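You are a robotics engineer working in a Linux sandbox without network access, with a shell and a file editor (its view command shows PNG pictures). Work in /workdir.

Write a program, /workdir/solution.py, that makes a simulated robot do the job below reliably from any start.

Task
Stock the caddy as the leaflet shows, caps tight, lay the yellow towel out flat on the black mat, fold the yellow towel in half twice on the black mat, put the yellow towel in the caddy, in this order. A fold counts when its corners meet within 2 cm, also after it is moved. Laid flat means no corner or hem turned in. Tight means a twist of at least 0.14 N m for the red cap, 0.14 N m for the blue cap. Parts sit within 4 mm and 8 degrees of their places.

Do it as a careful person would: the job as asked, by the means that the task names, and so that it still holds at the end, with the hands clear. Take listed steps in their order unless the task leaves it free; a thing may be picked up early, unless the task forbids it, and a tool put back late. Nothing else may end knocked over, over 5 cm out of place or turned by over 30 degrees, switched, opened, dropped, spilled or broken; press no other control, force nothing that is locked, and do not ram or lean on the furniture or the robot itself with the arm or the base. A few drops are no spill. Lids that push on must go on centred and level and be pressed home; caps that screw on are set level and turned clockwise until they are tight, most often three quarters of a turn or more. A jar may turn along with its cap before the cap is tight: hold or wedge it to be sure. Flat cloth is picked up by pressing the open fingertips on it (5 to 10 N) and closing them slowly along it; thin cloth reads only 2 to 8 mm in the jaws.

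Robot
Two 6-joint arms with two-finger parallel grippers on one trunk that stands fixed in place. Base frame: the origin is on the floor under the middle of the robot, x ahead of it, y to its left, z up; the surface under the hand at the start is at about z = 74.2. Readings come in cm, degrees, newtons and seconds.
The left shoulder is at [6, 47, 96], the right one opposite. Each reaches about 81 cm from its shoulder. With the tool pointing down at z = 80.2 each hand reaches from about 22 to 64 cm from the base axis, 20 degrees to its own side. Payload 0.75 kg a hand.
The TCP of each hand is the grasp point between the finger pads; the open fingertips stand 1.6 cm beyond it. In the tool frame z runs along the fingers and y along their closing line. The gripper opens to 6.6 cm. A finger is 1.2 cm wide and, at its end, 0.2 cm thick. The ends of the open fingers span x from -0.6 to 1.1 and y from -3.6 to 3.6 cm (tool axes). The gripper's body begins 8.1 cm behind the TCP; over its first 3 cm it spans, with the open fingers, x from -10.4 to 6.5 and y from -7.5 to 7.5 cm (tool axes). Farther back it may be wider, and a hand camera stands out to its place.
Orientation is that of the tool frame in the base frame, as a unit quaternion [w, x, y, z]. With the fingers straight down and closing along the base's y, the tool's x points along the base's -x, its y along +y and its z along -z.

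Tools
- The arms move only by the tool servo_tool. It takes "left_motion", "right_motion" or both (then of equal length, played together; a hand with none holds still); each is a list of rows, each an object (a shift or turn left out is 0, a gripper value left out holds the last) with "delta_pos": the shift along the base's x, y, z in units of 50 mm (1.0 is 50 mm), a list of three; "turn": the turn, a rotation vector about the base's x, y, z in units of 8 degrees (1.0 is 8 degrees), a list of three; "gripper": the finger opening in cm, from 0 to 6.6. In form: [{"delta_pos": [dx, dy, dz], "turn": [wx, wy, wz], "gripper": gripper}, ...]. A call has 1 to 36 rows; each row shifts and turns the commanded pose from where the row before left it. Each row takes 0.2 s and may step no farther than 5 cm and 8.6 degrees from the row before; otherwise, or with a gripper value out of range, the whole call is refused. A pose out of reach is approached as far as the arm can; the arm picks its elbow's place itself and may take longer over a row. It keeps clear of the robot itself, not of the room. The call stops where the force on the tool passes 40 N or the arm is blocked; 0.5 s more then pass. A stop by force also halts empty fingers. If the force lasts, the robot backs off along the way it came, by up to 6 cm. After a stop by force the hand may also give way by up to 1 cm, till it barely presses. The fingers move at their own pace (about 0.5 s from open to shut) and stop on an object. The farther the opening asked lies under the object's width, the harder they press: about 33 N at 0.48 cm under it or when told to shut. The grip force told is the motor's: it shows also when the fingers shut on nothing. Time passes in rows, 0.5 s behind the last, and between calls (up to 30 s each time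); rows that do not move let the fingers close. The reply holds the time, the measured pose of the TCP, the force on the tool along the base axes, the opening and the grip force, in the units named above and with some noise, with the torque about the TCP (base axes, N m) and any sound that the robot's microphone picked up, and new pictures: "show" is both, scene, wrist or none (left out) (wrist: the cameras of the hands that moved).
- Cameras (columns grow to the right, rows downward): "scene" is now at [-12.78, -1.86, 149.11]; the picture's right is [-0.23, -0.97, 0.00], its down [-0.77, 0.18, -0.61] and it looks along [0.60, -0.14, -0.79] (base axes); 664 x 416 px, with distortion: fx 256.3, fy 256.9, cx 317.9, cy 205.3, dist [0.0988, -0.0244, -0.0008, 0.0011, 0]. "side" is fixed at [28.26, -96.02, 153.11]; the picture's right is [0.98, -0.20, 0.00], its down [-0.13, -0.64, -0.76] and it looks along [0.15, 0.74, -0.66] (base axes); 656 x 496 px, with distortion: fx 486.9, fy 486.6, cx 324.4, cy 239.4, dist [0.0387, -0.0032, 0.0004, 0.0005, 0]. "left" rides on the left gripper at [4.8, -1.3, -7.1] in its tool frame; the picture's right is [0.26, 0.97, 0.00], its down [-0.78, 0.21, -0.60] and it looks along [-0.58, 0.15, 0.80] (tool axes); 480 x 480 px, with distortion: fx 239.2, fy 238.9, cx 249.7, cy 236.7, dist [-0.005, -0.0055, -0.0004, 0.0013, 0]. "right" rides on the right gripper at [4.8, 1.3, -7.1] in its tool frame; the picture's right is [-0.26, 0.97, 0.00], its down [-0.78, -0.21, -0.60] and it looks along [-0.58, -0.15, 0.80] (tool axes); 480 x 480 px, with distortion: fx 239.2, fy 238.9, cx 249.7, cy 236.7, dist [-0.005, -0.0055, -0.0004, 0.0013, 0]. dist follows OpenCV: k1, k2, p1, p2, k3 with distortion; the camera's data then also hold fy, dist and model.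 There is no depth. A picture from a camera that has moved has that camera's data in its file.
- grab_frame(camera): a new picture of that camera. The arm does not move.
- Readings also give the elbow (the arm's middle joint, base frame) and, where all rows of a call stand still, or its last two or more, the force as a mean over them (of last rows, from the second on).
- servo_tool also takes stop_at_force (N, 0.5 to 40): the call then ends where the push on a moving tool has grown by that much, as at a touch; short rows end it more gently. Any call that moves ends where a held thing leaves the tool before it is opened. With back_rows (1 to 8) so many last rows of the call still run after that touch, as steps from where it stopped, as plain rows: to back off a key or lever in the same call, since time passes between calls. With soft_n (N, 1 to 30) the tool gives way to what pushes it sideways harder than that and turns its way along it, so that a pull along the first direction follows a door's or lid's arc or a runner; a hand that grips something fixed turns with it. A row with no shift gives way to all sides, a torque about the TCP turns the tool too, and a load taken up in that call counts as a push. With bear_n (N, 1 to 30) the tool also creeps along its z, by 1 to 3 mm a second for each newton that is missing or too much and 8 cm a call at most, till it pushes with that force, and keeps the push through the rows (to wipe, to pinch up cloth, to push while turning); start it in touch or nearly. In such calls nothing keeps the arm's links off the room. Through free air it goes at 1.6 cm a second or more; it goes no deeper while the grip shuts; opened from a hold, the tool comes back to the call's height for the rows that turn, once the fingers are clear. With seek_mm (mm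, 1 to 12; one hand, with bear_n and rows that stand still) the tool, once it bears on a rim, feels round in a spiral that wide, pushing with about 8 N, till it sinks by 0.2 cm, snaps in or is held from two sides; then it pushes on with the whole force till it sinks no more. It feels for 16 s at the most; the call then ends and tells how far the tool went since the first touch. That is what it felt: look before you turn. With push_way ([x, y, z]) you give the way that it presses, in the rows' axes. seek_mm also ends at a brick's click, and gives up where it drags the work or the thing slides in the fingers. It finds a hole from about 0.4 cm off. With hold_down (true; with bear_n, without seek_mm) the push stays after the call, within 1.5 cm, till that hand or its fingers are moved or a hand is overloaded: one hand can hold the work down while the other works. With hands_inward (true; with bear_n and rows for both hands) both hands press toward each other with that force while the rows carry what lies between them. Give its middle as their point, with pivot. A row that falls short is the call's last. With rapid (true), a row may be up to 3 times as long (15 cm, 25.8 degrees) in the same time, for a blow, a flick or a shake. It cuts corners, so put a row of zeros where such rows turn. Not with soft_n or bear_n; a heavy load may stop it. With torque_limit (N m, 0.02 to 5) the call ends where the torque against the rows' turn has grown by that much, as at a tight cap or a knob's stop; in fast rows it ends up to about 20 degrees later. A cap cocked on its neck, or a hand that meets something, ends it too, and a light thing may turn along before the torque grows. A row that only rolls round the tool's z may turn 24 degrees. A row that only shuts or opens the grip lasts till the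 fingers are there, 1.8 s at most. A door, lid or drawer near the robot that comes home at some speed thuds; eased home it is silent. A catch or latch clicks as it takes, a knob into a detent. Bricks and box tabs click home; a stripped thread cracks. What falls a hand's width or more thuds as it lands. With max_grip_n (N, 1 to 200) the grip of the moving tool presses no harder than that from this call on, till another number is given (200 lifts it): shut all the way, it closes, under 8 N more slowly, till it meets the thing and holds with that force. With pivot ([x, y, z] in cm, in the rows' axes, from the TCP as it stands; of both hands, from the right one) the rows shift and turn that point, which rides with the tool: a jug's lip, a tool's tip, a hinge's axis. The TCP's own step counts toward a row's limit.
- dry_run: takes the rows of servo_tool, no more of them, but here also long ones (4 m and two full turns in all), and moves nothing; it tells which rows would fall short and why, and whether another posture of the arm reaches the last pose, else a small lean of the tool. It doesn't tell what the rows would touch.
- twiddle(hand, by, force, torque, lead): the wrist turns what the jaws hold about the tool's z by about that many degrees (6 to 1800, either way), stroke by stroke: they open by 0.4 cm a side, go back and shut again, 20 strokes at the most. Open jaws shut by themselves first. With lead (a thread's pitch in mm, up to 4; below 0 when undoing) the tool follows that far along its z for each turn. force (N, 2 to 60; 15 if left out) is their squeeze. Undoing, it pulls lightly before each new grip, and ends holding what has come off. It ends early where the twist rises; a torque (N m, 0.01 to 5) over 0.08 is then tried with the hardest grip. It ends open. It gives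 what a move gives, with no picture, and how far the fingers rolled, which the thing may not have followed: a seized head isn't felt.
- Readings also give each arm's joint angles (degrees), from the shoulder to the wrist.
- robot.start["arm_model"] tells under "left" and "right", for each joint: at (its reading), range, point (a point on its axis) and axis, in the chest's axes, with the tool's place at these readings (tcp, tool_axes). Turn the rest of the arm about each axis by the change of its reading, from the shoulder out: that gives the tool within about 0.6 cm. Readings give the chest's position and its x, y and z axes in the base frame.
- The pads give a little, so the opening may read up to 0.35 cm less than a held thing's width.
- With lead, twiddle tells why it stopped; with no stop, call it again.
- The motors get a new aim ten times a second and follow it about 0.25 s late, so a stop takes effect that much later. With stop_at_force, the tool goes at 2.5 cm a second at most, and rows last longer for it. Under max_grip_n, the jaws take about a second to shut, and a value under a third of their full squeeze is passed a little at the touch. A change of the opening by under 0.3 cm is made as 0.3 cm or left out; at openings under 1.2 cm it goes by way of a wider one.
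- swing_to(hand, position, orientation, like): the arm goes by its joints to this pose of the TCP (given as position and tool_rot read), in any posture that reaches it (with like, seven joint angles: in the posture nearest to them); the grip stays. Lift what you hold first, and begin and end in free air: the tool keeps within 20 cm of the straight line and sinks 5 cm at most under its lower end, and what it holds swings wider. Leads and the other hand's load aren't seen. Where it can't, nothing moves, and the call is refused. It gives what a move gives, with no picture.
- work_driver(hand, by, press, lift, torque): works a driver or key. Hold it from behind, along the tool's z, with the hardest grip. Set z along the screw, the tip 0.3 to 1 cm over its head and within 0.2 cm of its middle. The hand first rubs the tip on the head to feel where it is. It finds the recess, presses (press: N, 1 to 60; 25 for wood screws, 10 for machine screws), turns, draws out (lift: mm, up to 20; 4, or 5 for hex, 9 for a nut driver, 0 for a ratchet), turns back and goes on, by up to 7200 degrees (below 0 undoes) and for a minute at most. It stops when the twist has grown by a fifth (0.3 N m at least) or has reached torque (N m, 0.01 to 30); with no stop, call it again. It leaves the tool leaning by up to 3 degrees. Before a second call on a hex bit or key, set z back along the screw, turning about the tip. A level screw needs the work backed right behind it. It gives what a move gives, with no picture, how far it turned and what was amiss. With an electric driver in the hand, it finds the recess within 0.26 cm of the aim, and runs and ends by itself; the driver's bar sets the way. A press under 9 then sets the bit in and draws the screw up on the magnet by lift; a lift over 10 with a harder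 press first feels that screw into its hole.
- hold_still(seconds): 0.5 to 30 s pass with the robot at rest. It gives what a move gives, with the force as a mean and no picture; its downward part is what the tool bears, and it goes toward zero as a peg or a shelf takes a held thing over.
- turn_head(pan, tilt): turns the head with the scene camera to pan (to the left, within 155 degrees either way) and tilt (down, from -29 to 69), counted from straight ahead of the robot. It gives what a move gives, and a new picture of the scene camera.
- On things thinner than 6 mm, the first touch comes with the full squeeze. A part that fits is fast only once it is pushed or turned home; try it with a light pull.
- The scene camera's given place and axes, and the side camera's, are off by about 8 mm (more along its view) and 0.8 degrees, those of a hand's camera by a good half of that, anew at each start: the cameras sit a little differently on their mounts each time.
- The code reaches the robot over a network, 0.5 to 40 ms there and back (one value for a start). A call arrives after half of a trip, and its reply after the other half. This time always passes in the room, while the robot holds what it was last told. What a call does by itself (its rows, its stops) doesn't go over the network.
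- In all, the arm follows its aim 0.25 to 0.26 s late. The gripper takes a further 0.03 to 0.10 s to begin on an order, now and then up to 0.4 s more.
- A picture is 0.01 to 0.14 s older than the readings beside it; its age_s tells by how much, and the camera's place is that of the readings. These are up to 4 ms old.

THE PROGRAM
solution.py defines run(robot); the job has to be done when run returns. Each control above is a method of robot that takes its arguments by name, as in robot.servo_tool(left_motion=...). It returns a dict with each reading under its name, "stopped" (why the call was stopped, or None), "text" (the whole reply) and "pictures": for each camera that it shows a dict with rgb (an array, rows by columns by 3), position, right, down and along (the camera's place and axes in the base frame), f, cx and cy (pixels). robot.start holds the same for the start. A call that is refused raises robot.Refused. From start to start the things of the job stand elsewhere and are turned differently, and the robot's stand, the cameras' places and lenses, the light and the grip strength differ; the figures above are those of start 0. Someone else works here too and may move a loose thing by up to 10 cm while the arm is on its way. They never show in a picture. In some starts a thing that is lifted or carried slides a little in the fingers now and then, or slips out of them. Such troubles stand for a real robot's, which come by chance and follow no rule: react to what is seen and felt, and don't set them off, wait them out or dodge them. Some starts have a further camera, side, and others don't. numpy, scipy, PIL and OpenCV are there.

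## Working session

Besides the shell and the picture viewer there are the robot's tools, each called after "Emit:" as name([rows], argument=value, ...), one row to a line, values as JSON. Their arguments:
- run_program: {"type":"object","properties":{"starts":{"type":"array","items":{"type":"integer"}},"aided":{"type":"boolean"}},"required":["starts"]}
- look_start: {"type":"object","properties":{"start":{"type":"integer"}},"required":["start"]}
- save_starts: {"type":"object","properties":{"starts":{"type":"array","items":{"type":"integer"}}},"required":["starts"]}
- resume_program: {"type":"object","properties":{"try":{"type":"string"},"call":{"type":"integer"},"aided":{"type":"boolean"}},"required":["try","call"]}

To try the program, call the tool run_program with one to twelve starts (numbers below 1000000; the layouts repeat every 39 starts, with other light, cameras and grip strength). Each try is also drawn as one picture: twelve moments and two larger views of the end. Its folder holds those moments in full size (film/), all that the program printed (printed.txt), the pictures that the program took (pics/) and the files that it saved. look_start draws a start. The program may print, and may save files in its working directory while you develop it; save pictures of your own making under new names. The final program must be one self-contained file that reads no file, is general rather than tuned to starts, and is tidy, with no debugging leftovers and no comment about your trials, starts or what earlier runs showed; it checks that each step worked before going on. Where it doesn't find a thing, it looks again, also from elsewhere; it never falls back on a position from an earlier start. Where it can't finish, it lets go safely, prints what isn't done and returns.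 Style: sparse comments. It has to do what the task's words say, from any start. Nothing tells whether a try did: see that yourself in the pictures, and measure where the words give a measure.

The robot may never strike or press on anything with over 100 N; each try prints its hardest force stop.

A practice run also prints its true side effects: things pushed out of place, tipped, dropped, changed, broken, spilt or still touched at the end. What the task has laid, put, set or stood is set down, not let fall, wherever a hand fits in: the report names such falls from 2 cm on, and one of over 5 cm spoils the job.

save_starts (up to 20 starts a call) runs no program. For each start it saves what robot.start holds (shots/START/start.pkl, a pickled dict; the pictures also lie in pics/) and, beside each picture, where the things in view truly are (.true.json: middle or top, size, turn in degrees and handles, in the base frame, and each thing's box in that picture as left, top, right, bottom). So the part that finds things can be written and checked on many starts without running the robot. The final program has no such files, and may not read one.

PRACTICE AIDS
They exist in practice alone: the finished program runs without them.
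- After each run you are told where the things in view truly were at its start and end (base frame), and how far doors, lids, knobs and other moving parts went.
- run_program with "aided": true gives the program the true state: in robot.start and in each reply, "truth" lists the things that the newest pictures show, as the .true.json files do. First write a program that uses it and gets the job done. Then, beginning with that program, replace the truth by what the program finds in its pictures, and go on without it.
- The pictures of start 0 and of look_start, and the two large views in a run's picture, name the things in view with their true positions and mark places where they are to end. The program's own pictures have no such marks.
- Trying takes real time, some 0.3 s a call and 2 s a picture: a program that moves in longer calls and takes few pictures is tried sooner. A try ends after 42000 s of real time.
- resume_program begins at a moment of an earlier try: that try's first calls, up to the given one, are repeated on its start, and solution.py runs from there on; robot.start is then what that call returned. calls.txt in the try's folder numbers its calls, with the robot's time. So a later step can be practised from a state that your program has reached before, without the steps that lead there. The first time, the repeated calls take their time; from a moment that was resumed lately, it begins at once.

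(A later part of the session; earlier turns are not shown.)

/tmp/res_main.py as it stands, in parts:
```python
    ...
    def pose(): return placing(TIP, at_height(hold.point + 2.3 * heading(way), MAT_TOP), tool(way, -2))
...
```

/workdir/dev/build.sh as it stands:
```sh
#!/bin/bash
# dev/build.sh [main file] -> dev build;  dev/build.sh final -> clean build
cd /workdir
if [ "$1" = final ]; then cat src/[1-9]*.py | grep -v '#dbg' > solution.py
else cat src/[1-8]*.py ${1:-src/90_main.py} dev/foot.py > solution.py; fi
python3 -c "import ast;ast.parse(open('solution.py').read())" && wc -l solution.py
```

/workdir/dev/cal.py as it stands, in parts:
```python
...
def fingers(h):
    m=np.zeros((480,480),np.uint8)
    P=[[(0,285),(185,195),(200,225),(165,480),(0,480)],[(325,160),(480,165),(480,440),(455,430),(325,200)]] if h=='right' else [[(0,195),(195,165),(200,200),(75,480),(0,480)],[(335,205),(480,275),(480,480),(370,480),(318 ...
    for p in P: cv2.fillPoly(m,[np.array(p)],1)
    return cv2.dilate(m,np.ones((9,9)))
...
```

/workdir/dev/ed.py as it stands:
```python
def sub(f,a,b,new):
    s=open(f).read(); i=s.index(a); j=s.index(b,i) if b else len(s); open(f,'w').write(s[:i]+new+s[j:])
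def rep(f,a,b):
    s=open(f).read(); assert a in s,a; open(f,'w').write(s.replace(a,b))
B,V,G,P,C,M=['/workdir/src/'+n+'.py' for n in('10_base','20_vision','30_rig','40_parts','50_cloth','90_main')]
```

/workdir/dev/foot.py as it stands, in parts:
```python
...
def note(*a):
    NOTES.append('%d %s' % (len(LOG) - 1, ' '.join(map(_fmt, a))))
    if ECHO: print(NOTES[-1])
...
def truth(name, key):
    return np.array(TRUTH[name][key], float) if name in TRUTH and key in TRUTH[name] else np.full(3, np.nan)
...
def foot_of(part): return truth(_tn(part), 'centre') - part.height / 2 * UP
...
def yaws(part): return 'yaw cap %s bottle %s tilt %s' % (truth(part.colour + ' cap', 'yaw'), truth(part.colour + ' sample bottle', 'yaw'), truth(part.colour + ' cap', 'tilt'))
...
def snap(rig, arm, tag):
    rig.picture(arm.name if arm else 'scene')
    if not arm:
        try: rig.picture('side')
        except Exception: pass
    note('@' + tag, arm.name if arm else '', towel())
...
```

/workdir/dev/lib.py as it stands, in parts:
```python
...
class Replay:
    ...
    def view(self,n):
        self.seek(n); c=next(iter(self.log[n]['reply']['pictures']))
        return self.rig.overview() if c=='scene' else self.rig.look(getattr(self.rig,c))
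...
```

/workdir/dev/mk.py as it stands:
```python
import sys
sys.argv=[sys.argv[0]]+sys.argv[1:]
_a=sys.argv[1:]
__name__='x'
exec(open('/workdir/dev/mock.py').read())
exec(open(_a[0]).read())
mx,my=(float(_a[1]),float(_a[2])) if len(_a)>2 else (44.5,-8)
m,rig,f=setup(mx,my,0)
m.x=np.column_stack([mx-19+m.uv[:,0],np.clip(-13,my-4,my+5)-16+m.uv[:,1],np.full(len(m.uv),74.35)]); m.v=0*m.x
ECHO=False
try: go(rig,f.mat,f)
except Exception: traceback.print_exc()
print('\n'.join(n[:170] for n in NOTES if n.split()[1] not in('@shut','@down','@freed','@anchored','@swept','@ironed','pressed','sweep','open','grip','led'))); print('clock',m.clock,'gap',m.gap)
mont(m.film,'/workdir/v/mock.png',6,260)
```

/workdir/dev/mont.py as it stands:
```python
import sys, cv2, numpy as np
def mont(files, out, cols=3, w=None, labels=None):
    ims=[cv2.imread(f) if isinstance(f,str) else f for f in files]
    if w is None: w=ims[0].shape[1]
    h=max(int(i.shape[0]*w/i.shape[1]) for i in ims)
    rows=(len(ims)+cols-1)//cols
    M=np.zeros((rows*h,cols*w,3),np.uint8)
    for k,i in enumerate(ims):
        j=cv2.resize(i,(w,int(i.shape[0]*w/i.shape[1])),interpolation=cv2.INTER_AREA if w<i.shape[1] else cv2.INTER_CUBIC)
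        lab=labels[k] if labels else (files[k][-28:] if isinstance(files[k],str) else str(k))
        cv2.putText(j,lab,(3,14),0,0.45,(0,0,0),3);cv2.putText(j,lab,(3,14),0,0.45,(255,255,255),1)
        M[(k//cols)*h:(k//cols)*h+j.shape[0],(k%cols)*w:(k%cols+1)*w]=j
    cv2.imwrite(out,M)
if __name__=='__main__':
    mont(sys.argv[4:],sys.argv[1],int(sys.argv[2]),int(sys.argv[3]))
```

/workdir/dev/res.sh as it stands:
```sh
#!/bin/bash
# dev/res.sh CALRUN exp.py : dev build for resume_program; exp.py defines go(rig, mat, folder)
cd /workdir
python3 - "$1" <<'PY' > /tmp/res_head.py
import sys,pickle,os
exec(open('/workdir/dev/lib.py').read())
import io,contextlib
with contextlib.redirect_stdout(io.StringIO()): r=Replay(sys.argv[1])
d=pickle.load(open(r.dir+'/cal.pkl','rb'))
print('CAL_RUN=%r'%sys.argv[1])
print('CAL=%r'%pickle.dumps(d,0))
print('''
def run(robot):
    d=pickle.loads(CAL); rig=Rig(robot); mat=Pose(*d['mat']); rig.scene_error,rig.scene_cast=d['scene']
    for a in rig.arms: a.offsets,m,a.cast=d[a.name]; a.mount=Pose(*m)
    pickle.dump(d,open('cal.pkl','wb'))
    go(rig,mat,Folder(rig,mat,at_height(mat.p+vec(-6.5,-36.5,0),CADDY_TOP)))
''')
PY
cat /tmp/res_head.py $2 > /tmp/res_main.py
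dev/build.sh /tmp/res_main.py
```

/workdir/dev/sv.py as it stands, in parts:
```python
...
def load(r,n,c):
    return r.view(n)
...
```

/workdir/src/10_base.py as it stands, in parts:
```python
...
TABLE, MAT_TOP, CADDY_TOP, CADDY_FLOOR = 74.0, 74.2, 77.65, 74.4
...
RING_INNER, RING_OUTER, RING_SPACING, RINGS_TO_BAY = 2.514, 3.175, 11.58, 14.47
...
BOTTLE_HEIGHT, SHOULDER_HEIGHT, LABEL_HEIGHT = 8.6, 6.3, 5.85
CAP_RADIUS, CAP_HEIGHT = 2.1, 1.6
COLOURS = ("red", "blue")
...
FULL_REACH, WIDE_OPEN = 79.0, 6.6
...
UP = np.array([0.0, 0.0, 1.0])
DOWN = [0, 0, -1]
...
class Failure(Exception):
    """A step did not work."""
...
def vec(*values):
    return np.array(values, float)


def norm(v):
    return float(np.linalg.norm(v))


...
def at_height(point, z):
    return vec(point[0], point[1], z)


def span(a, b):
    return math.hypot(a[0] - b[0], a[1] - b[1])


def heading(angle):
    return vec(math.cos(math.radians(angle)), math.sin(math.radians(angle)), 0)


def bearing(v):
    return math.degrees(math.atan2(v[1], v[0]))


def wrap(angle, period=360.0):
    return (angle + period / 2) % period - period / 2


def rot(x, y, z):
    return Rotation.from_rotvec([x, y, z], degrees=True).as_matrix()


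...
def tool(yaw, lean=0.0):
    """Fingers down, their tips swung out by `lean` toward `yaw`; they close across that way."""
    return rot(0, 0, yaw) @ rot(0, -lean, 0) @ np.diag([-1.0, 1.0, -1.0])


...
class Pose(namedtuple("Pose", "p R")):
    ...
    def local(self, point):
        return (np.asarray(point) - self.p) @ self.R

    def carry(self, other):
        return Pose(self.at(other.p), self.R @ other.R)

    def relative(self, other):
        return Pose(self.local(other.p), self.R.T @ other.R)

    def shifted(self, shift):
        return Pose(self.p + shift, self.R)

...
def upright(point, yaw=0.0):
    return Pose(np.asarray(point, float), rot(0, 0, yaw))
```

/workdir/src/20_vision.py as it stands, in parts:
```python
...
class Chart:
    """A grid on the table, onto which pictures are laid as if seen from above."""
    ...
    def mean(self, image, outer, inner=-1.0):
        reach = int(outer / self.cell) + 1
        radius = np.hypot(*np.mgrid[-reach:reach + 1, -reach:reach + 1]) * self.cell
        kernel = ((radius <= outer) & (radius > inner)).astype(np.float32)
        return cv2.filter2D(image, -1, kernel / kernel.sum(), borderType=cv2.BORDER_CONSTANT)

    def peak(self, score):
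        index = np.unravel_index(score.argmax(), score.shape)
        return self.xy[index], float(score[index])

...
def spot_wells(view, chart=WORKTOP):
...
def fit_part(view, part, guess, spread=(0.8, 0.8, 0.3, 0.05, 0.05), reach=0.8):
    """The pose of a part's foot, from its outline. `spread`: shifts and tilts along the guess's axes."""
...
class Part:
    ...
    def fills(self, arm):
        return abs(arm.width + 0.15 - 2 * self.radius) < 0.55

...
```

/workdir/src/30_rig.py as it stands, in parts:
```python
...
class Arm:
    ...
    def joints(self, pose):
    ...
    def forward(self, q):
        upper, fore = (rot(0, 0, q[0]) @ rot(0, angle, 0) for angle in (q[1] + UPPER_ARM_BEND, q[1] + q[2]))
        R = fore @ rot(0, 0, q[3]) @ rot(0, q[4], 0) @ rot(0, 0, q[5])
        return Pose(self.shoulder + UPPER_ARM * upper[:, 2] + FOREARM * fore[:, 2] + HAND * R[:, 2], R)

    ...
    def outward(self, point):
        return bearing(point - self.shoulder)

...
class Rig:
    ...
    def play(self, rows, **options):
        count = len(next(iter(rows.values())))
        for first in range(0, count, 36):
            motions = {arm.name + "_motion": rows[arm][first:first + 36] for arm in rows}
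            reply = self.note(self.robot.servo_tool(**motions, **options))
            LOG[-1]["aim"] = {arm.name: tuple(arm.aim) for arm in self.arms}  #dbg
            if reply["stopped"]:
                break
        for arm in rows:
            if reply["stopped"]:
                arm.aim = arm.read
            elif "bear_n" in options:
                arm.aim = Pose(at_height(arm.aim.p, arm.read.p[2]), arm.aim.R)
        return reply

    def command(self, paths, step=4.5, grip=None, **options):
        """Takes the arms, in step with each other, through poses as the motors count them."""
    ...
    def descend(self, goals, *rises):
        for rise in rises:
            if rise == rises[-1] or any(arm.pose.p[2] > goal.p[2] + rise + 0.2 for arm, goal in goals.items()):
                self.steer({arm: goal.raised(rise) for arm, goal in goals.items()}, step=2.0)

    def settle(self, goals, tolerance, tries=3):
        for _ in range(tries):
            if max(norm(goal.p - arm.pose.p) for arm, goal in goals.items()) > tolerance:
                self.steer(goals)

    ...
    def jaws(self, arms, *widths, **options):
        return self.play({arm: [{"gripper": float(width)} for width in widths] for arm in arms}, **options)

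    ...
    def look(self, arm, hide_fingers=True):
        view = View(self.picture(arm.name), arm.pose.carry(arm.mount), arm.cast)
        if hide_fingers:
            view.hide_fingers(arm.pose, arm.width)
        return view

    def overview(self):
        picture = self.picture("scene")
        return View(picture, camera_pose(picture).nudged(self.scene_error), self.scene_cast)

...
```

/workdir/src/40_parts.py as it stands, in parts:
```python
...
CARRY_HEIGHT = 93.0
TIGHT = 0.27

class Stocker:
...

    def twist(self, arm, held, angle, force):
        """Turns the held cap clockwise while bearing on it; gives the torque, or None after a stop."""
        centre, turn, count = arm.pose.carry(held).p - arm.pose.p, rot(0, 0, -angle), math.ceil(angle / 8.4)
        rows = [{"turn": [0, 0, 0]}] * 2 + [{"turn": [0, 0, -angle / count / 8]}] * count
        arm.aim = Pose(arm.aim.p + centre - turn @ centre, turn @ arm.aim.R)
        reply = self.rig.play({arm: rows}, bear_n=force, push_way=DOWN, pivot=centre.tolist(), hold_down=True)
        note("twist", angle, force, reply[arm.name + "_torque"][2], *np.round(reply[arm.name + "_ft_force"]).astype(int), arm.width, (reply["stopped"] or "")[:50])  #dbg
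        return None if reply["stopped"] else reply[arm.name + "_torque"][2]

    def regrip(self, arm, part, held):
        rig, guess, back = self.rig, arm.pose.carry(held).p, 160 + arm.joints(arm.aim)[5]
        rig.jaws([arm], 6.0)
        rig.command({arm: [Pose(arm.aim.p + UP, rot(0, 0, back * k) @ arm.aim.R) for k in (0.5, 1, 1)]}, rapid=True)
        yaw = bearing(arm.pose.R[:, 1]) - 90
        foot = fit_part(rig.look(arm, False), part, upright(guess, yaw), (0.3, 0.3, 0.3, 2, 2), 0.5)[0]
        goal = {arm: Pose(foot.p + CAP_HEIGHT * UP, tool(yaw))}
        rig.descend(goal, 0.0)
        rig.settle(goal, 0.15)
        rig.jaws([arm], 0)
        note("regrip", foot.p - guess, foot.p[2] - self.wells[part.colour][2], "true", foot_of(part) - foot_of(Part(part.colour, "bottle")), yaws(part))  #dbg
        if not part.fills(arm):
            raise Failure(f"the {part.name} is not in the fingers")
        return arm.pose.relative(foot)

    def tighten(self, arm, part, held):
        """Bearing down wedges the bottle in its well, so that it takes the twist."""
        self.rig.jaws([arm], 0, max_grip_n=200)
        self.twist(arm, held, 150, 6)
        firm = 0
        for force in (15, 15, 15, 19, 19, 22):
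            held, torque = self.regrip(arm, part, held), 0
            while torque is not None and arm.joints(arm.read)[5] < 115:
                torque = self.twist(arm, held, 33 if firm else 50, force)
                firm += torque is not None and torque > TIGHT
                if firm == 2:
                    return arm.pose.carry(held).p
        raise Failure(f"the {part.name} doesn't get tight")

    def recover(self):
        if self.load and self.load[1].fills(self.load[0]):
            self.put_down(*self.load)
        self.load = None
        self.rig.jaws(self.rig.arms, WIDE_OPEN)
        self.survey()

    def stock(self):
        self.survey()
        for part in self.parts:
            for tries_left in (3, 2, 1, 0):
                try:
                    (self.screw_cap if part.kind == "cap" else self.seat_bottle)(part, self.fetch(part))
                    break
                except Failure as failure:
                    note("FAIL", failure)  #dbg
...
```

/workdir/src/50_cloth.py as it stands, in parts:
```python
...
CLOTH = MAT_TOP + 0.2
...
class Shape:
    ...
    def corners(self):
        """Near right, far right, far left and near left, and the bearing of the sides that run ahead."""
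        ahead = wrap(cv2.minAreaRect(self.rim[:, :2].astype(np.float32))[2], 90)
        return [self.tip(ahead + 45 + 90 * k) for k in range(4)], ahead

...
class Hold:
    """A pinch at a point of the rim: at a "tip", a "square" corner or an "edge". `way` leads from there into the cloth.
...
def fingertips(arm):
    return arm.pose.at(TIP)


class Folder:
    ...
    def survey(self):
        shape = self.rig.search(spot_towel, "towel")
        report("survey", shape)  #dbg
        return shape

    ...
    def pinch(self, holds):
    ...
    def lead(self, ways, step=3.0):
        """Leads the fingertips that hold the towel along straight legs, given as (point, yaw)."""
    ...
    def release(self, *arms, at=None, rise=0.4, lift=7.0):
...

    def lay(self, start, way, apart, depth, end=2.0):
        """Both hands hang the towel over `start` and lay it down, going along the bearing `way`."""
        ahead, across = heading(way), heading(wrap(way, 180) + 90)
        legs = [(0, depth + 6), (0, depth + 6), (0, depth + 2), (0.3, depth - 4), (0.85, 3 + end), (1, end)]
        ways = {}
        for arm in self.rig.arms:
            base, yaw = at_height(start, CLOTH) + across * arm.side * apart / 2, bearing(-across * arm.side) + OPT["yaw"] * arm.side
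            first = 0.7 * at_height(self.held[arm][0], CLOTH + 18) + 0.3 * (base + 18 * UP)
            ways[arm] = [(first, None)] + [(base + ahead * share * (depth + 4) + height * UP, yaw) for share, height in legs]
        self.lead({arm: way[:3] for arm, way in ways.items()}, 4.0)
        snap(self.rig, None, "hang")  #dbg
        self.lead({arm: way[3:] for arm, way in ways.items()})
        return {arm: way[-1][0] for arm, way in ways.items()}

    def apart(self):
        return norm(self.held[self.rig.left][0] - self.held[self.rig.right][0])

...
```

```bash
cd /workdir && python3 - <<'E'
exec(open('/workdir/dev/ed.py').read())
import shutil; shutil.copy(C,'/workdir/dev/cloth_v8.py')
sub(C,'    def lay(self, start','    def apart(self)','''    def hang(self, start, way, apart, length, body):
        """Lifts the towel by both hands and hangs it over `start`, square to `way` and with no twist at the fingers."""
        left, right = self.rig.arms
        middle, line = (self.held[left][0] + self.held[right][0]) / 2, self.held[left][0] - self.held[right][0]
        swing, face = wrap(wrap(way, 180) + 90 - bearing(line)), bearing(line) + 90 * np.sign(np.cross(line, body - middle)[2])
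        ways = {}
        for arm in self.rig.arms:
            yaw = bearing(arm.pose.R[:, 1]) - 90
            facing = yaw + 90 * np.sign(arm.pose.R[:, 1] @ (body - self.held[arm][0]))
            yaw, end = yaw + wrap(face - facing), start + heading(wrap(way, 180) + 90) * arm.side * apart / 2
            turn = self.held[arm][1] + wrap(face - facing) + swing - (arm.outward(end) - arm.outward(self.held[arm][0]))
            yaw -= 180 * np.sign(turn) * (abs(turn) > 190)
            note("hang", arm.name, self.held[arm][1], wrap(face - facing), swing, turn)  #dbg
            rise = middle + 0.25 * at_height(body - middle, 0)
            ways[arm] = [(at_height(rise + (start - rise) * k, CLOTH + height) + heading(bearing(line) + swing * k) * arm.side * width / 2,
                          None if k < 1 else yaw + swing)
                         for k, height, width in ((0, 15, min(norm(line), apart)), (0.3, length, min(norm(line), apart)), (0.65, length + 4, apart - 1), (1, length + 4, apart))]
        self.lead(ways, 4.0)

    def lay(self, way, length, drag, rest=2.0):
        """Lays the hanging towel down along the bearing `way`, and draws it that way all the while."""
        legs = [(length * k * (2 - k) + drag * k, max(length * (1 - k), rest)) for k in (0.03, 0.15, 0.3, 0.5, 0.7, 0.85, 1)]
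        self.lead({arm: [(at_height(point + by * heading(way), CLOTH + height), arm.outward(point) + turn) for by, height in legs]
                   for arm, (point, turn) in self.held.items()}, 2.5)

''')
E
cat > dev/e16.py <<'E'
def hems(corners, ahead, arms):
    return {arm: Hold(corner, ahead - 45 * arm.side, "square", ahead, 2.4, 1.2 * heading(ahead - 90 * arm.side), ahead - 90 * arm.side)
            for arm, corner in zip(arms, (corners[3], corners[0]))}
def go(rig, mat, f):
    shape = f.survey(); corners, ahead = shape.corners()
    f.pinch(hems(corners, ahead, rig.arms))
    apart = f.apart(); note("apart", apart)
    f.hang(vec(f.near + 10, -3, 0), 0, apart - 2, 31, at_height(shape.inside.mean(0), CLOTH))
    for k in range(8):
        r = rig.command({arm: [arm.aim.shifted(vec(0, 0.5 * arm.side, 0))] for arm in rig.arms})
        note("spread", k, norm(fingertips(rig.left) - fingertips(rig.right)), vec(*r["left_ft_force"]), vec(*r["right_ft_force"]), rig.left.width, rig.right.width)
        if k in (1, 4, 7): snap(rig, None, "spread")
    f.lead({arm: [(point + vec(0, 0.7 * arm.side, 0), None)] for arm, (point, _) in f.held.items()})
    aims = {arm: arm.aim for arm in rig.arms}
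    r = rig.command({arm: [aim.shifted(vec(x, 0, z)) for x, z in ((6, 0), (6, 0), (-4, 0), (-4, 0), (6, 0), (6, 0), (0, 0), (0, 9), (0, 9), (0, 0), (0, 0), (0, 0))] for arm, aim in aims.items()}, step=14, rapid=True)
    note("shaken", rig.left.width, rig.right.width)
    snap(rig, None, "shaken")
    f.lead({arm: [(at_height(point + vec(-9, 0, 0), CLOTH + 33), None)] for arm, (point, _) in f.held.items()})
    f.lay(0, 31, 6)
    f.release(*rig.arms, rise=0.9, lift=5)
    shape = f.survey(); corners, ahead = shape.corners()
    f.pinch(hems(corners, ahead, rig.arms))
    apart = f.apart(); note("apart", apart)
    f.hang(vec(f.near + 41, -11, 0), 180, apart - 0.5, 31, at_height(shape.inside.mean(0), CLOTH))
    snap(rig, None, "hang")
    f.lay(180, 31, 5.5)
    f.release(*rig.arms, rise=0.9, lift=5)
    f.survey()
E
cat > /tmp/m16.py <<'E'
exec(open('/workdir/dev/e16.py').read())
Hold.find=lambda *a:None
E
python3 dev/mk.py /tmp/m16.py 2>&1 | tail -32; dev/res.sh 010_start10 dev/e16.py
```

```text
Traceback (most recent call last):
  File "/workdir/dev/mk.py", line 11, in <module>
    try: go(rig,f.mat,f)
         ~~^^^^^^^^^^^^^
  File "<string>", line 15, in go
  File "/workdir/src/30_rig.py", line 116, in command
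    reply = self.play(rows, **options)
  File "/workdir/src/30_rig.py", line 91, in play
    reply = self.note(self.robot.servo_tool(**motions, **options))
                      ~~~~~~~~~~~~~~~~~~~~~^^^^^^^^^^^^^^^^^^^^^^
  File "foot", line 47, in call
  File "<string>", line 50, in servo_tool
AssertionError
1 @survey 1075.12 open None top 74.4 own [[25.5,-28.0,74.4],[57.5,-28.0,74.4],[57.5,4.0,74.4],[25.5,4.0,74.4]]
13 apart 29.01
13 hang left -24.80 -0.72 0.72 -34.87
13 hang right 45.00 -0.72 0.72 40.20
15 spread 0 28.01 [0.00 0.00 0.00] [0.00 0.00 0.00] 0.25 0.25
16 spread 1 29.01 [0.00 0.00 0.00] [0.00 0.00 0.00] 0.25 0.25
17 @spread  open None top 110.1 own [[31.5,-17.1,106.7],[33.1,-18.4,79.4],[33.0,12.0,79.1],[31.4,12.1,107.9]]
18 spread 2 30.01 [0.00 0.00 0.00] [0.00 0.00 0.00] 0.25 0.25
19 spread 3 31.01 [0.00 0.00 0.00] [0.00 0.00 0.00] 0.25 0.25
20 spread 4 32.01 [0.00 0.00 0.00] [0.00 0.00 0.00] 0.25 0.25
21 @spread  open None top 110.3 own [[31.2,-17.3,107.6],[32.0,-15.2,79.8],[31.7,8.7,79.7],[32.1,10.9,107.8]]
22 spread 5 33.01 [0.00 0.00 0.00] [0.00 0.00 0.00] 0.25 0.25
23 spread 6 34.01 [0.00 0.00 0.00] [0.00 0.00 0.00] 0.25 0.25
24 spread 7 35.01 [0.00 0.00 0.00] [0.00 0.00 0.00] 0.25 0.25
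25 @spread  open None top 110.2 own [[32.6,-17.1,109.1],[32.6,-13.4,82.1],[33.6,6.2,82.3],[33.5,9.6,108.7]]
clock 21.99999999999982 gap (np.float64(3.9680876722424303), array([ 32.91,   6.67, 111.01]), array([ 32.78, -18.79, 111.  ]))
1471 solution.py
```

```bash
cd /workdir && sed 's/, step=14, rapid=True//' dev/e16.py > /tmp/m16.py && echo 'Hold.find=lambda *a:None' >> /tmp/m16.py && python3 dev/mk.py /tmp/m16.py 2>&1 | tail -11 | cut -c1-150
```

```text
24 spread 7 35.01 [0.00 0.00 0.00] [0.00 0.00 0.00] 0.25 0.25
25 @spread  open None top 110.2 own [[32.6,-17.1,109.1],[32.6,-13.4,82.1],[33.6,6.2,82.3],[33.5,9.6,108.7]]
27 shaken 0.25 0.25
28 @shaken  open None top 111.1 own [[30.8,-16.2,107.6],[33.5,-18.7,79.3],[33.2,12.3,79.1],[31.3,12.6,108.5]]
40 @survey 1067.44 open None top 76.6 own [[63.9,-19.1,74.4],[31.9,-19.2,74.4],[31.4,12.3,74.4],[63.8,12.5,74.4]]
52 apart 28.48
52 hang left -36.00 1.08 -1.08 -51.32
52 hang right 42.86 1.08 -1.08 67.88
54 @hang  open None top 109.4 own [[65.2,-26.4,79.2],[62.5,-26.8,108.7],[62.5,4.4,106.9],[65.1,5.0,79.3]]
65 @survey 1075.69 open None top 74.4 own [[58.1,-26.7,74.4],[25.9,-27.0,74.4],[25.8,5.2,74.4],[58.0,5.0,74.4]]
clock 71.69999999999918 gap (np.float64(3.9680876722424303), array([ 32.91,   6.67, 111.01]), array([ 32.78, -18.79, 111.  ]))
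```

Emit:
resume_program(try="010_start10", call=362, aided=true)

```text
start 10: the program ran to its end; ended at 528 s after 36 calls; force stops 0; side effects: wj towel is still touched; picture: runs/035_start10/film.png
truly, at the start (base frame, cm): red sample bottle middle [35.8, 30.6, 78.3], turned -122.0 degrees; blue sample bottle middle [26.2, 40.3, 78.3], turned 93.0 degrees; red cap middle [39.5, 40.9, 74.8], turned 38.0 degrees; blue cap middle [34.9, 22.8, 74.8], turned 152.0 degrees; yellow towel middle [56.1, 29.8, 76.0], its own corners [[50.7, 27.7, 74.1], [54.9, 18.0, 74.1], [56.7, 20.4, 75.0], [50.5, 41.0, 74.1]], 20% lying open; black mat top [44.5, -8.0, 74.2], turned -90.0 degrees; caddy top [38.0, -44.5, 74.4], turned -90.0 degrees
truly, at the end (base frame, cm): red sample bottle middle [52.7, -38.7, 78.7], turned 128.0 degrees; blue sample bottle middle [52.7, -50.3, 78.7], turned -71.0 degrees; red cap middle [52.7, -38.7, 82.8], turned -138.0 degrees; blue cap middle [52.7, -50.3, 82.9], turned 39.0 degrees; yellow towel middle [49.4, -3.6, 74.7], its own corners [[38.1, 9.9, 74.3], [52.5, 13.7, 74.9], [51.8, -19.1, 74.8], [39.6, -21.0, 74.3]], 63% lying open; black mat top [44.5, -8.0, 74.2], turned -90.0 degrees; caddy top [38.1, -44.5, 74.4], turned -90.0 degrees; caddy middle [41.6, -44.5, 75.8], turned -90.0 degrees; leaflet middle [78.8, -42.5, 87.3], turned -94.0 degrees; lab forms box middle [84.0, 37.0, 78.5], turned -82.0 degrees
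^^^^^^^^^^^^^
  File "solution.py", line 544, in steer
    return self.command(aims, **options)
           ~~~~~~~~~~~~^^^^^^^^^^^^^^^^^
  File "solution.py", line 530, in command
    raise Failure(reply["stopped"])
<run_path>.Failure: stopped in row 5 (left hand): the arm was blocked; the commanded pose is now the measured one
```

```bash
cd /workdir && grep -vE " (@down|@freed|@shut|pressed|open) " runs/035_start10/notes.txt | cut -c1-170
```

```text
3 find [25.35 4.20 74.40] [-0.40 0.20 0.00] -2.16 81.57
4 find [26.50 -27.85 74.40] [-1.00 -0.60 0.00] -0.34 77.08
10 sweep 0.81 0.26 anchor slid [-0.36 -0.20 0.04] [-0.11 0.25 0.11] 
13 grip [2.44 -1.26 0.00] 0.85 31.00
13 grip [2.38 1.17 0.00] 0.26 15.00
13 apart 30.18
13 hang left -24.47 3.25 -3.10 -36.69
13 hang right 47.25 2.81 -3.10 41.91
14 led [34.07 10.66 107.97] [34.11 -17.15 108.98] 0.85 0.26
15 spread 0 28.37 [10.70 -13.30 7.60] [6.70 7.10 4.20] 0.85 0.26
16 spread 1 29.46 [10.10 -13.50 5.70] [8.90 9.90 5.30] 0.85 0.26
19 spread 2 30.31 [9.70 -13.20 6.70] [8.00 10.30 5.50] 0.85 0.26
20 spread 3 30.96 [9.70 -14.30 5.70] [9.30 11.80 4.80] 0.81 0.26
21 spread 4 31.41 [10.50 -16.00 7.70] [7.60 12.60 4.70] 0.81 0.22
24 spread 5 31.71 [10.70 -18.60 6.20] [9.80 16.00 5.10] 0.85 0.22
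25 spread 6 31.96 [11.40 -21.40 5.90] [7.80 17.90 4.90] 0.85 0.22
26 spread 7 32.15 [10.70 -23.70 5.90] [10.10 21.10 5.30] 0.85 0.22
29 led [33.93 11.93 108.78] [34.17 -17.81 109.06] 0.85 0.22
30 shaken 0.81 0.22
33 led [25.15 11.33 111.56] [25.41 -17.45 114.66] 0.85 0.22
34 led [50.64 11.66 95.12] [50.99 -17.94 97.25] 0.85 0.22
36 EXC Traceback (most recent call last):   File "solution.py", line 1466, in run     _run(_Tap(robot))     ~~~~^^^^^^^^^^^^^   File "solution.py", line 1385, in run     
```

```bash
cd /workdir && cat > dev/tx.py <<'E'
import pickle,sys
L=pickle.load(open(f'/workdir/runs/{sys.argv[1]}/log.pkl','rb'))
for n in map(int,sys.argv[2:]):
    e=L[n]; r=e['reply']; print('--',n,e['call'],{k:(len(v) if 'motion' in k else v) for k,v in e['args'].items()},'aim',{k:v[0].round(1).tolist() for k,v in e.get('aim',{}).items()})
    print(' | '.join(l for l in r['text'].split('\n') if not any(w in l for w in('tool_rot','torque','chest','head','elbow','finger_force','allow'))))
E
python3 dev/tx.py 035_start10 29 30 33 34 35 36; grep -E "@(spread|shaken)" runs/035_start10/notes.txt
```

```text
-- 29 servo_tool {'left_motion': 1, 'right_motion': 1} aim {'left': [33.6, 12.3, 110.9], 'right': [33.7, -17.4, 111.0]}
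clock: 515.0 | left_position: [33.58, 12.43, 110.33] | left_ft_force: [-8.3, 8.7, -6.5] | left_grip_width: 0.85 | left_joint angles: [50.7, 20.9, 0.0, 52.9, 1.7, 108.6, -39.0] | right_position: [33.91, -17.42, 110.63] | right_ft_force: [-7.2, -7.4, -6.8] | right_grip_width: 0.22 | right_joint angles: [46.6, 11.8, 0.0, 65.7, 0.2, 104.2, -42.9]
-- 30 servo_tool {'left_motion': 12, 'right_motion': 12, 'rapid': True} aim {'left': [33.6, 12.3, 110.9], 'right': [33.7, -17.4, 111.0]}
clock: 518.4 | left_position: [33.44, 12.13, 115.56] | left_ft_force: [2.1, -2.7, 2.4] | left_grip_width: 0.81 | left_joint angles: [51.1, 30.0, 0.0, 26.5, 2.0, 125.9, -37.9] | left hand out of reach, approached as far as the arm can: row 8 (row 8: joint 5 at its end (1 is at the shoulder); short by 3.6 cm and 0.0 degrees) | right_position: [34.17, -17.13, 118.47] | right_ft_force: [-9.0, -9.1, -11.0] | right_grip_width: 0.22 | right_joint angles: [46.7, 22.1, 0.0, 33.7, 0.0, 125.8, -42.6] | right hand out of reach, approached as far as the arm can: row 8 (row 8: joint 5 at its end (1 is at the shoulder); short by 1.2 cm and 0.0 degrees)
-- 33 servo_tool {'left_motion': 4, 'right_motion': 4} aim {'left': [24.5, 12.3, 108.9], 'right': [24.6, -17.5, 109.0]}
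clock: 519.8 | left_position: [24.85, 11.84, 113.09] | left_ft_force: [5.8, -11.9, 7.5] | left_grip_width: 0.85 | left_joint angles: [60.9, 12.8, 0.0, 59.5, 1.9, 111.0, -38.1] | right_position: [25.12, -17.12, 116.26] | right_ft_force: [6.5, 8.7, 6.8] | right_grip_width: 0.22 | right_joint angles: [57.4, 4.3, 0.0, 64.7, 0.0, 113.1, -42.5]
-- 34 servo_tool {'left_motion': 24, 'right_motion': 24} aim {'left': [61.1, 12.7, 77.7], 'right': [61.1, -17.4, 77.7]}
clock: 523.3 | left_position: [50.28, 12.16, 96.77] | left_ft_force: [-5.2, 3.6, 1.1] | left_grip_width: 0.85 | left_joint angles: [37.5, 57.4, 0.0, 13.9, 2.0, 110.3, -61.2] | left hand out of reach, approached as far as the arm can: row 15 (row 15: the arm is stretched; short by 0.6 cm and 0.0 degrees) | right_position: [50.57, -17.45, 98.69] | right_ft_force: [-13.2, -9.5, -5.6] | right_grip_width: 0.22 | right_joint angles: [33.5, 41.5, 0.0, 40.5, 0.1, 99.6, -66.5]
-- 35 servo_tool {'left_motion': 12, 'right_motion': 12} aim {'left': [63.1, 19.7, 62.5], 'right': [63.8, -22.4, 56.1]}
clock: 526.3 | left_position: [49.72, 14.9, 81.15] | left_ft_force: [6.7, -20.5, -3.0] | left_grip_width: 0.85 | left_joint angles: [37.2, 37.4, 0.0, 84.8, -3.9, 40.6, -63.9] | right_position: [51.45, -17.62, 78.18] | right_ft_force: [1.8, 15.1, 5.1] | right_grip_width: 0.26 | right_joint angles: [33.2, 42.7, 0.0, 80.3, -1.1, 44.8, -70.3]
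-- 36 servo_tool {'left_motion': 5, 'right_motion': 5} aim {'left': [69.4, 23.3, 55.7], 'right': [65.2, -27.3, 53.6]}
clock: 527.9 | left_position: [52.44, 13.9, 76.25] | left_ft_force: [11.1, -9.6, -6.5] | left_grip_width: 0.81 | left_joint angles: [35.8, 46.7, 0.0, 78.0, -1.5, 36.5, -67.0] | right_position: [51.3, -18.4, 76.24] | right_ft_force: [0.5, 1.2, -2.0] | right_grip_width: 0.22 | right_joint angles: [32.3, 44.3, 0.0, 81.4, -0.1, 42.7, -72.4] | stops so far: 1 | stopped in row 5 (left hand): the arm was blocked; the commanded pose is now the measured one
18 @spread  open 0.12 top 109.6 own [[33.9,12.5,77.5],[33.2,12.5,108.8],[33.9,-18.6,108.5],[34.6,-19.4,78.5]]
23 @spread  open 0.06 top 109.7 own [[34.2,12.4,77.5],[32.9,13.6,108.6],[33.6,-19.5,108.6],[34.2,-19.5,78.5]]
28 @spread  open 0.06 top 109.6 own [[33.5,12.5,77.9],[32.2,14.1,108.7],[32.9,-19.8,108.5],[33.4,-19.3,78.7]]
32 @shaken  open 0.19 top 118.1 own [[37.9,10.4,83.8],[32.9,12.4,114.7],[34.1,-18.3,117.0],[39.8,-21.2,87.8]]
```

```bash
cd /workdir
python3 - <<'E'
exec(open('/workdir/dev/ed.py').read())
rep(G,'''            if reply["stopped"]:
                arm.aim = arm.read
''','''            if reply["stopped"] or f"{arm.name} hand out of reach" in reply["text"]:
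                note("RESYNC", arm.name, reply["stopped"] or [s for s in reply["text"].split("\\n") if "out of reach" in s])  #dbg
                arm.aim = arm.read
''')
# ---- caps
rep(P,'TIGHT = 0.27','TIGHT = 0.22')
sub(P,'    def twist(self','    def recover(self)','''    def twist(self, arm, held, angle, force):
        """Turns the held cap clockwise about its axis while bearing on it; gives the torque, or None after a stop."""
        cap, lag = arm.pose.carry(held), arm.joints(arm.aim) - arm.joints(arm.pose)
        path = [arm.forward(arm.joints(Pose(cap.p, cap.R @ rot(0, 0, -turn)).carry(cap.relative(arm.pose))) + lag)
                for turn in [0, *np.linspace(0, angle, math.ceil(angle / 8) + 1)]]
        reply = self.rig.command({arm: path}, bear_n=force, push_way=DOWN, hold_down=True)
        note("twist", angle, force, reply[arm.name + "_torque"][2], vec(*reply[arm.name + "_torque"][:2]), *np.round(reply[arm.name + "_ft_force"]).astype(int), arm.width, (reply["stopped"] or "")[:50])  #dbg
        return None if reply["stopped"] else reply[arm.name + "_torque"][2]

    def regrip(self, arm, part, held):
        rig, guess, back = self.rig, arm.pose.carry(held).p, 160 + arm.joints(arm.aim)[5]
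        rig.jaws([arm], 6.0)
        rig.command({arm: [Pose(arm.aim.p + UP, arm.aim.R @ rot(0, 0, -back * k)) for k in (0.5, 1, 1)]}, rapid=True)
        yaw = bearing(arm.pose.R[:, 1]) - 90
        foot, quality = fit_part(rig.look(arm, False), part, upright(guess, yaw), (0.3, 0.3, 0.3, 1, 1), 0.5)
        foot = foot.p if quality > 0.5 else guess
        goal = {arm: Pose(foot + CAP_HEIGHT * UP, tool(yaw))}
        rig.descend(goal, 0.0)
        rig.settle(goal, 0.15)
        rig.jaws([arm], 0)
        note("regrip", foot - guess, quality, foot[2] - self.wells[part.colour][2], arm.pose.local(foot), "true", foot_of(part) - foot_of(Part(part.colour, "bottle")), yaws(part))  #dbg
        if not part.fills(arm):
            raise Failure(f"the {part.name} is not in the fingers")
        return Pose(vec(0, 0, CAP_HEIGHT), tool(0))

    def tighten(self, arm, part, held):
        """Bearing down wedges the bottle in its well, so that it takes the twist."""
        self.rig.jaws([arm], 0, max_grip_n=200)
        self.twist(arm, held, 150, 6)
        force, firm = 15, 0
        for _ in range(6):
            held, torque = self.regrip(arm, part, held), 0
            while torque is not None and arm.joints(arm.read)[5] < 115:
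                torque = self.twist(arm, held, 32 if firm else 48, force)
                firm += torque is not None and torque > TIGHT
                if firm == 2:
                    return arm.pose.carry(held).p
                if torque and TIGHT / 2 < torque <= TIGHT:
                    force = min(force + 3, 27)
        raise Failure(f"the {part.name} doesn't get tight")

''')
rep(P,'''        self.rig.jaws(self.rig.arms, WIDE_OPEN)
        self.survey()
''','''        self.rig.jaws(self.rig.arms, WIDE_OPEN)
        self.survey()
        wells = spot_wells(self.rig.overview()) or self.wells
        for colour, well in wells.items():
            if span(well, self.wells[colour]) > 2:
                self.wells[colour], self.mouths[colour] = well, at_height(well, CADDY_FLOOR + BOTTLE_HEIGHT)

    def bay(self):
        red, blue = (self.wells[colour] for colour in COLOURS)
        return upright(at_height((red + blue) / 2, CADDY_FLOOR), bearing(red - blue) - 90).carry(upright(vec(-RINGS_TO_BAY, 0, 0)))
''')
E
sed -n 196,290p src/20_vision.py; python3 - <<'E'
import json
for s in (0,1,2,3,17,30):
    print([t for t in json.load(open(f'/workdir/shots/{s}/pics/000_scene.true.json'))['things'] if 'towel' in t['name']][0].get('size'),end=' ')
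E
```

```text
    return [outline(view, "not green", line(corners[k - 1], corners[k], 40), camera) for k in range(4)]


def spot_wells(view, chart=WORKTOP):
    scores = {}
    for colour in COLOURS:
        paint = chart.lay(view, view.share[colour], CADDY_TOP)
        scores[colour] = chart.mean(paint, RING_OUTER, RING_INNER) - chart.mean(paint, 1.8) - chart.mean(paint, 4.8, 3.9)
    pairs = []
    for first, second in (COLOURS, COLOURS[::-1]):
        one, score = chart.peak(scores[first])
        other, more = chart.peak(scores[second] * (abs(chart.distance(one) - RING_SPACING) < 1.2))
        pairs.append((min(score, more), {first: at_height(one, CADDY_TOP), second: at_height(other, CADDY_TOP)}))
    score, wells = max(pairs, key=lambda pair: pair[0])
    return wells if score > 0.2 else None


def fit_well(view, colour, guess, reaches=(12, 7, 4, 2.5)):
    def model(shift):
        return [outline(view, colour, guess + shift + circle(RING_OUTER)),
                outline(view, colour, guess + shift + circle(RING_INNER)[::-1])]

    shift, quality = fit_edges(model, (0.8, 0.8, 0.3), reaches)
    return guess + shift, quality


def cap_scores(view, chart, colour):
    paint = chart.lay(view, view.share[colour], TABLE + 0.6 * CAP_HEIGHT)
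    white = chart.lay(view, view.share["white"], TABLE + 0.6 * CAP_HEIGHT)
    return chart.mean(paint, 1.9) - chart.mean(paint, 4.0, 3.1) - 0.7 * chart.mean(white, 3.0)


def bottle_scores(view, chart, colour):
    white, paint = view.share["white"], view.share[colour]
    other = view.share[COLOURS[1 - COLOURS.index(colour)]]
    shoulder = chart.lay(view, white, TABLE + SHOULDER_HEIGHT + 0.5)
    top = chart.mean(shoulder, 2.2, 1.2) - chart.mean(shoulder, 4.6, 3.4)
    body = chart.mean(chart.lay(view, white + paint, TABLE + 2.0), 2.2)
    label = chart.mean(chart.lay(view, paint - other, TABLE + 2.5), 2.8)
    return np.minimum(top + 0.15, body) * ramp(label, -0.03, 0.05)


def part_edges(view, part, foot, facing=None):
    """`facing` is the bearing, in the part's own frame, of the side on which its label shows."""
    if part.kind == "cap":
        points = np.vstack([circle(CAP_RADIUS, z, 120) for z in (0, CAP_HEIGHT)])
        return [silhouette(view, part.colour, foot.at(points))]
    profile = ((BOTTLE_RADIUS, 0.2), (BOTTLE_RADIUS, SHOULDER_HEIGHT), (NECK_RADIUS, BOTTLE_HEIGHT))
    edges = [silhouette(view, "white", foot.at(np.vstack([circle(r, z, 120) for r, z in profile]))),
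             outline(view, "shade", foot.at(circle(MOUTH_RADIUS, BOTTLE_HEIGHT)))]
    if facing is not None:
        band = [BOTTLE_RADIUS * heading(facing + a) + LABEL_HEIGHT * UP for a in np.linspace(40, -40, 24)]
        edges.append(outline(view, part.colour, foot.at(band)))
    return edges


def fit_part(view, part, guess, spread=(0.8, 0.8, 0.3, 0.05, 0.05), reach=0.8):
    """The pose of a part's foot, from its outline. `spread`: shifts and tilts along the guess's axes."""
    pivot = min(part.height, SHOULDER_HEIGHT) * UP
    camera = guess.local(view.pose.p)
    facing = bearing(camera) if span(camera, pivot) > 3.8 else None

    def foot(x):
        return guess.carry(placing(pivot, pivot + x[:3], rot(x[3], x[4], 0)))

    reaches = [max(view.K[0, 0] / norm(camera - pivot) * reach * k, 2.5) for k in (1, 0.6, 0.35, 0.18, 0.08)]
    x, quality = fit_edges(lambda x: part_edges(view, part, foot(x), facing), spread, reaches)
    return foot(x), quality


class Part:
    def __init__(self, colour, kind):
        self.colour, self.kind, self.name = colour, kind, f"{colour} {kind}"
        self.radius, self.height = (CAP_RADIUS, CAP_HEIGHT) if kind == "cap" else (BOTTLE_RADIUS, BOTTLE_HEIGHT)
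        self.place = None
        self.done = False

    def fills(self, arm):
        return abs(arm.width + 0.15 - 2 * self.radius) < 0.55

    def spot(self, view, chart=WORKTOP):
        place, score = chart.peak((cap_scores if self.kind == "cap" else bottle_scores)(view, chart, self.colour))
        self.score = score  #dbg
        return at_height(place, TABLE) if score > 0.5 else None


None None None None None None 
```

```bash
cd /workdir && grep -hE "^[0-9]+ (well|mouth)" runs/010_start*/notes.txt | awk '{print $2,$6}' | sort | awk '{a[$1]=a[$1]" "$2} END{for(k in a) print k,a[k]}' | cut -c1-400; cat > /tmp/a.py <<'E'
exec(open('/workdir/dev/lib.py').read())
for s in (0,1,2,3,5,7,8,9,10,11):
    r=Replay(f'010_start{s}'); ns=[int(l.split()[0]) for l in open(r.dir+'/notes.txt') if ' @survey' in l]
    for n in ns[:2]:
        v=r.view(n); w=spot_wells(v); t={c:at_height(truth(c+' sample bottle','centre'),CADDY_TOP) for c in COLOURS}
        ch=Chart(t['red']-20,t['red']+20,0.25); tops={}
        for c in COLOURS:
            paint=ch.lay(v,v.share[c],83.0); tops[c]=ch.peak(ch.mean(paint,1.9)-ch.mean(paint,4,3.1))
        print(s,n,w and [(w[c]-t[c])[:2] for c in COLOURS],'caps',[(tops[c][0]-t[c][:2],round(tops[c][1],2)) for c in COLOURS])
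E
python3 /tmp/a.py | sed 's/array//g'
```

```text
well  1.00 1.00 1.00 1.00 1.00 1.00 1.00 1.00 1.00 1.00 1.02 1.02 1.02 1.02 1.02 1.02 1.02 1.02 1.02 1.02 1.03 1.03 1.03 1.03 1.04 1.04 1.04 1.05 1.05 1.05 1.05 1.05 1.05 1.05 1.05 1.06 1.06 1.06 1.06 1.06 1.06 1.07 1.07 1.08 1.08 1.09 1.10 1.12
mouth  0.68 0.69 0.74 0.74 0.78 0.80 0.80 0.80 0.80 0.80 0.83 0.83 0.83 0.83 0.84 0.86 0.87 0.88 0.89 0.89 0.91 0.93 0.95 1.00
0 202 None caps [(([ 0.  , -0.25]), 0.99), (([ 0.1, -0.3]), 0.99)]
0 225 None caps [(([ 0.  , -0.25]), 0.99), (([ 0.1, -0.3]), 0.99)]
1 204 None caps [(([0.5 , 0.25]), 1.0), (([0.5, 0.2]), 0.99)]
1 258 None caps [(([0.5 , 0.25]), 1.0), (([0.5, 0.2]), 0.99)]
2 211 None caps [(([0.5 , 0.25]), 0.99), (([ 0.75, -0.15]), 0.98)]
2 266 None caps [(([0.5 , 0.25]), 0.99), (([ 0.75, -0.15]), 0.98)]
3 227 None caps [(([-1. , -0.5]), 0.99), (([-1.25, -0.05]), 0.99)]
3 282 None caps [(([-1. , -0.5]), 0.99), (([-1.25, -0.05]), 0.99)]
5 225 None caps [(([-0.75, -0.5 ]), 0.99), (([-0.9, -0.4]), 0.99)]
5 280 None caps [(([-0.75, -0.5 ]), 0.99), (([-0.9, -0.4]), 0.99)]
7 211 None caps [(([-0.25, -0.75]), 0.99), (([-0.5 , -0.55]), 0.99)]
7 266 None caps [(([-0.25, -0.75]), 0.99), (([-0.5 , -0.55]), 0.99)]
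8 198 None caps [(([2. , 0.5]), 0.98), (([2.5 , 0.35]), 0.99)]
8 253 None caps [(([2. , 0.5]), 0.98), (([2.5 , 0.35]), 0.99)]
9 210 None caps [(([-0.5 , -0.75]), 0.99), (([-0.65, -0.65]), 0.99)]
9 286 None caps [(([-0.5 , -0.75]), 0.99), (([-0.65, -0.65]), 0.99)]
10 200 None caps [(([ 0.25, -0.5 ]), 1.0), (([ 0.  , -0.65]), 1.0)]
10 254 None caps [(([ 0.25, -0.5 ]), 1.0), (([ 0.  , -0.65]), 1.0)]
11 203 None caps [(([-0.25, -0.25]), 1.0), (([-0.5 , -0.15]), 0.99)]
11 279 None caps [(([-0.25, -0.25]), 1.0), (([-0.5 , -0.15]), 0.99)]
```

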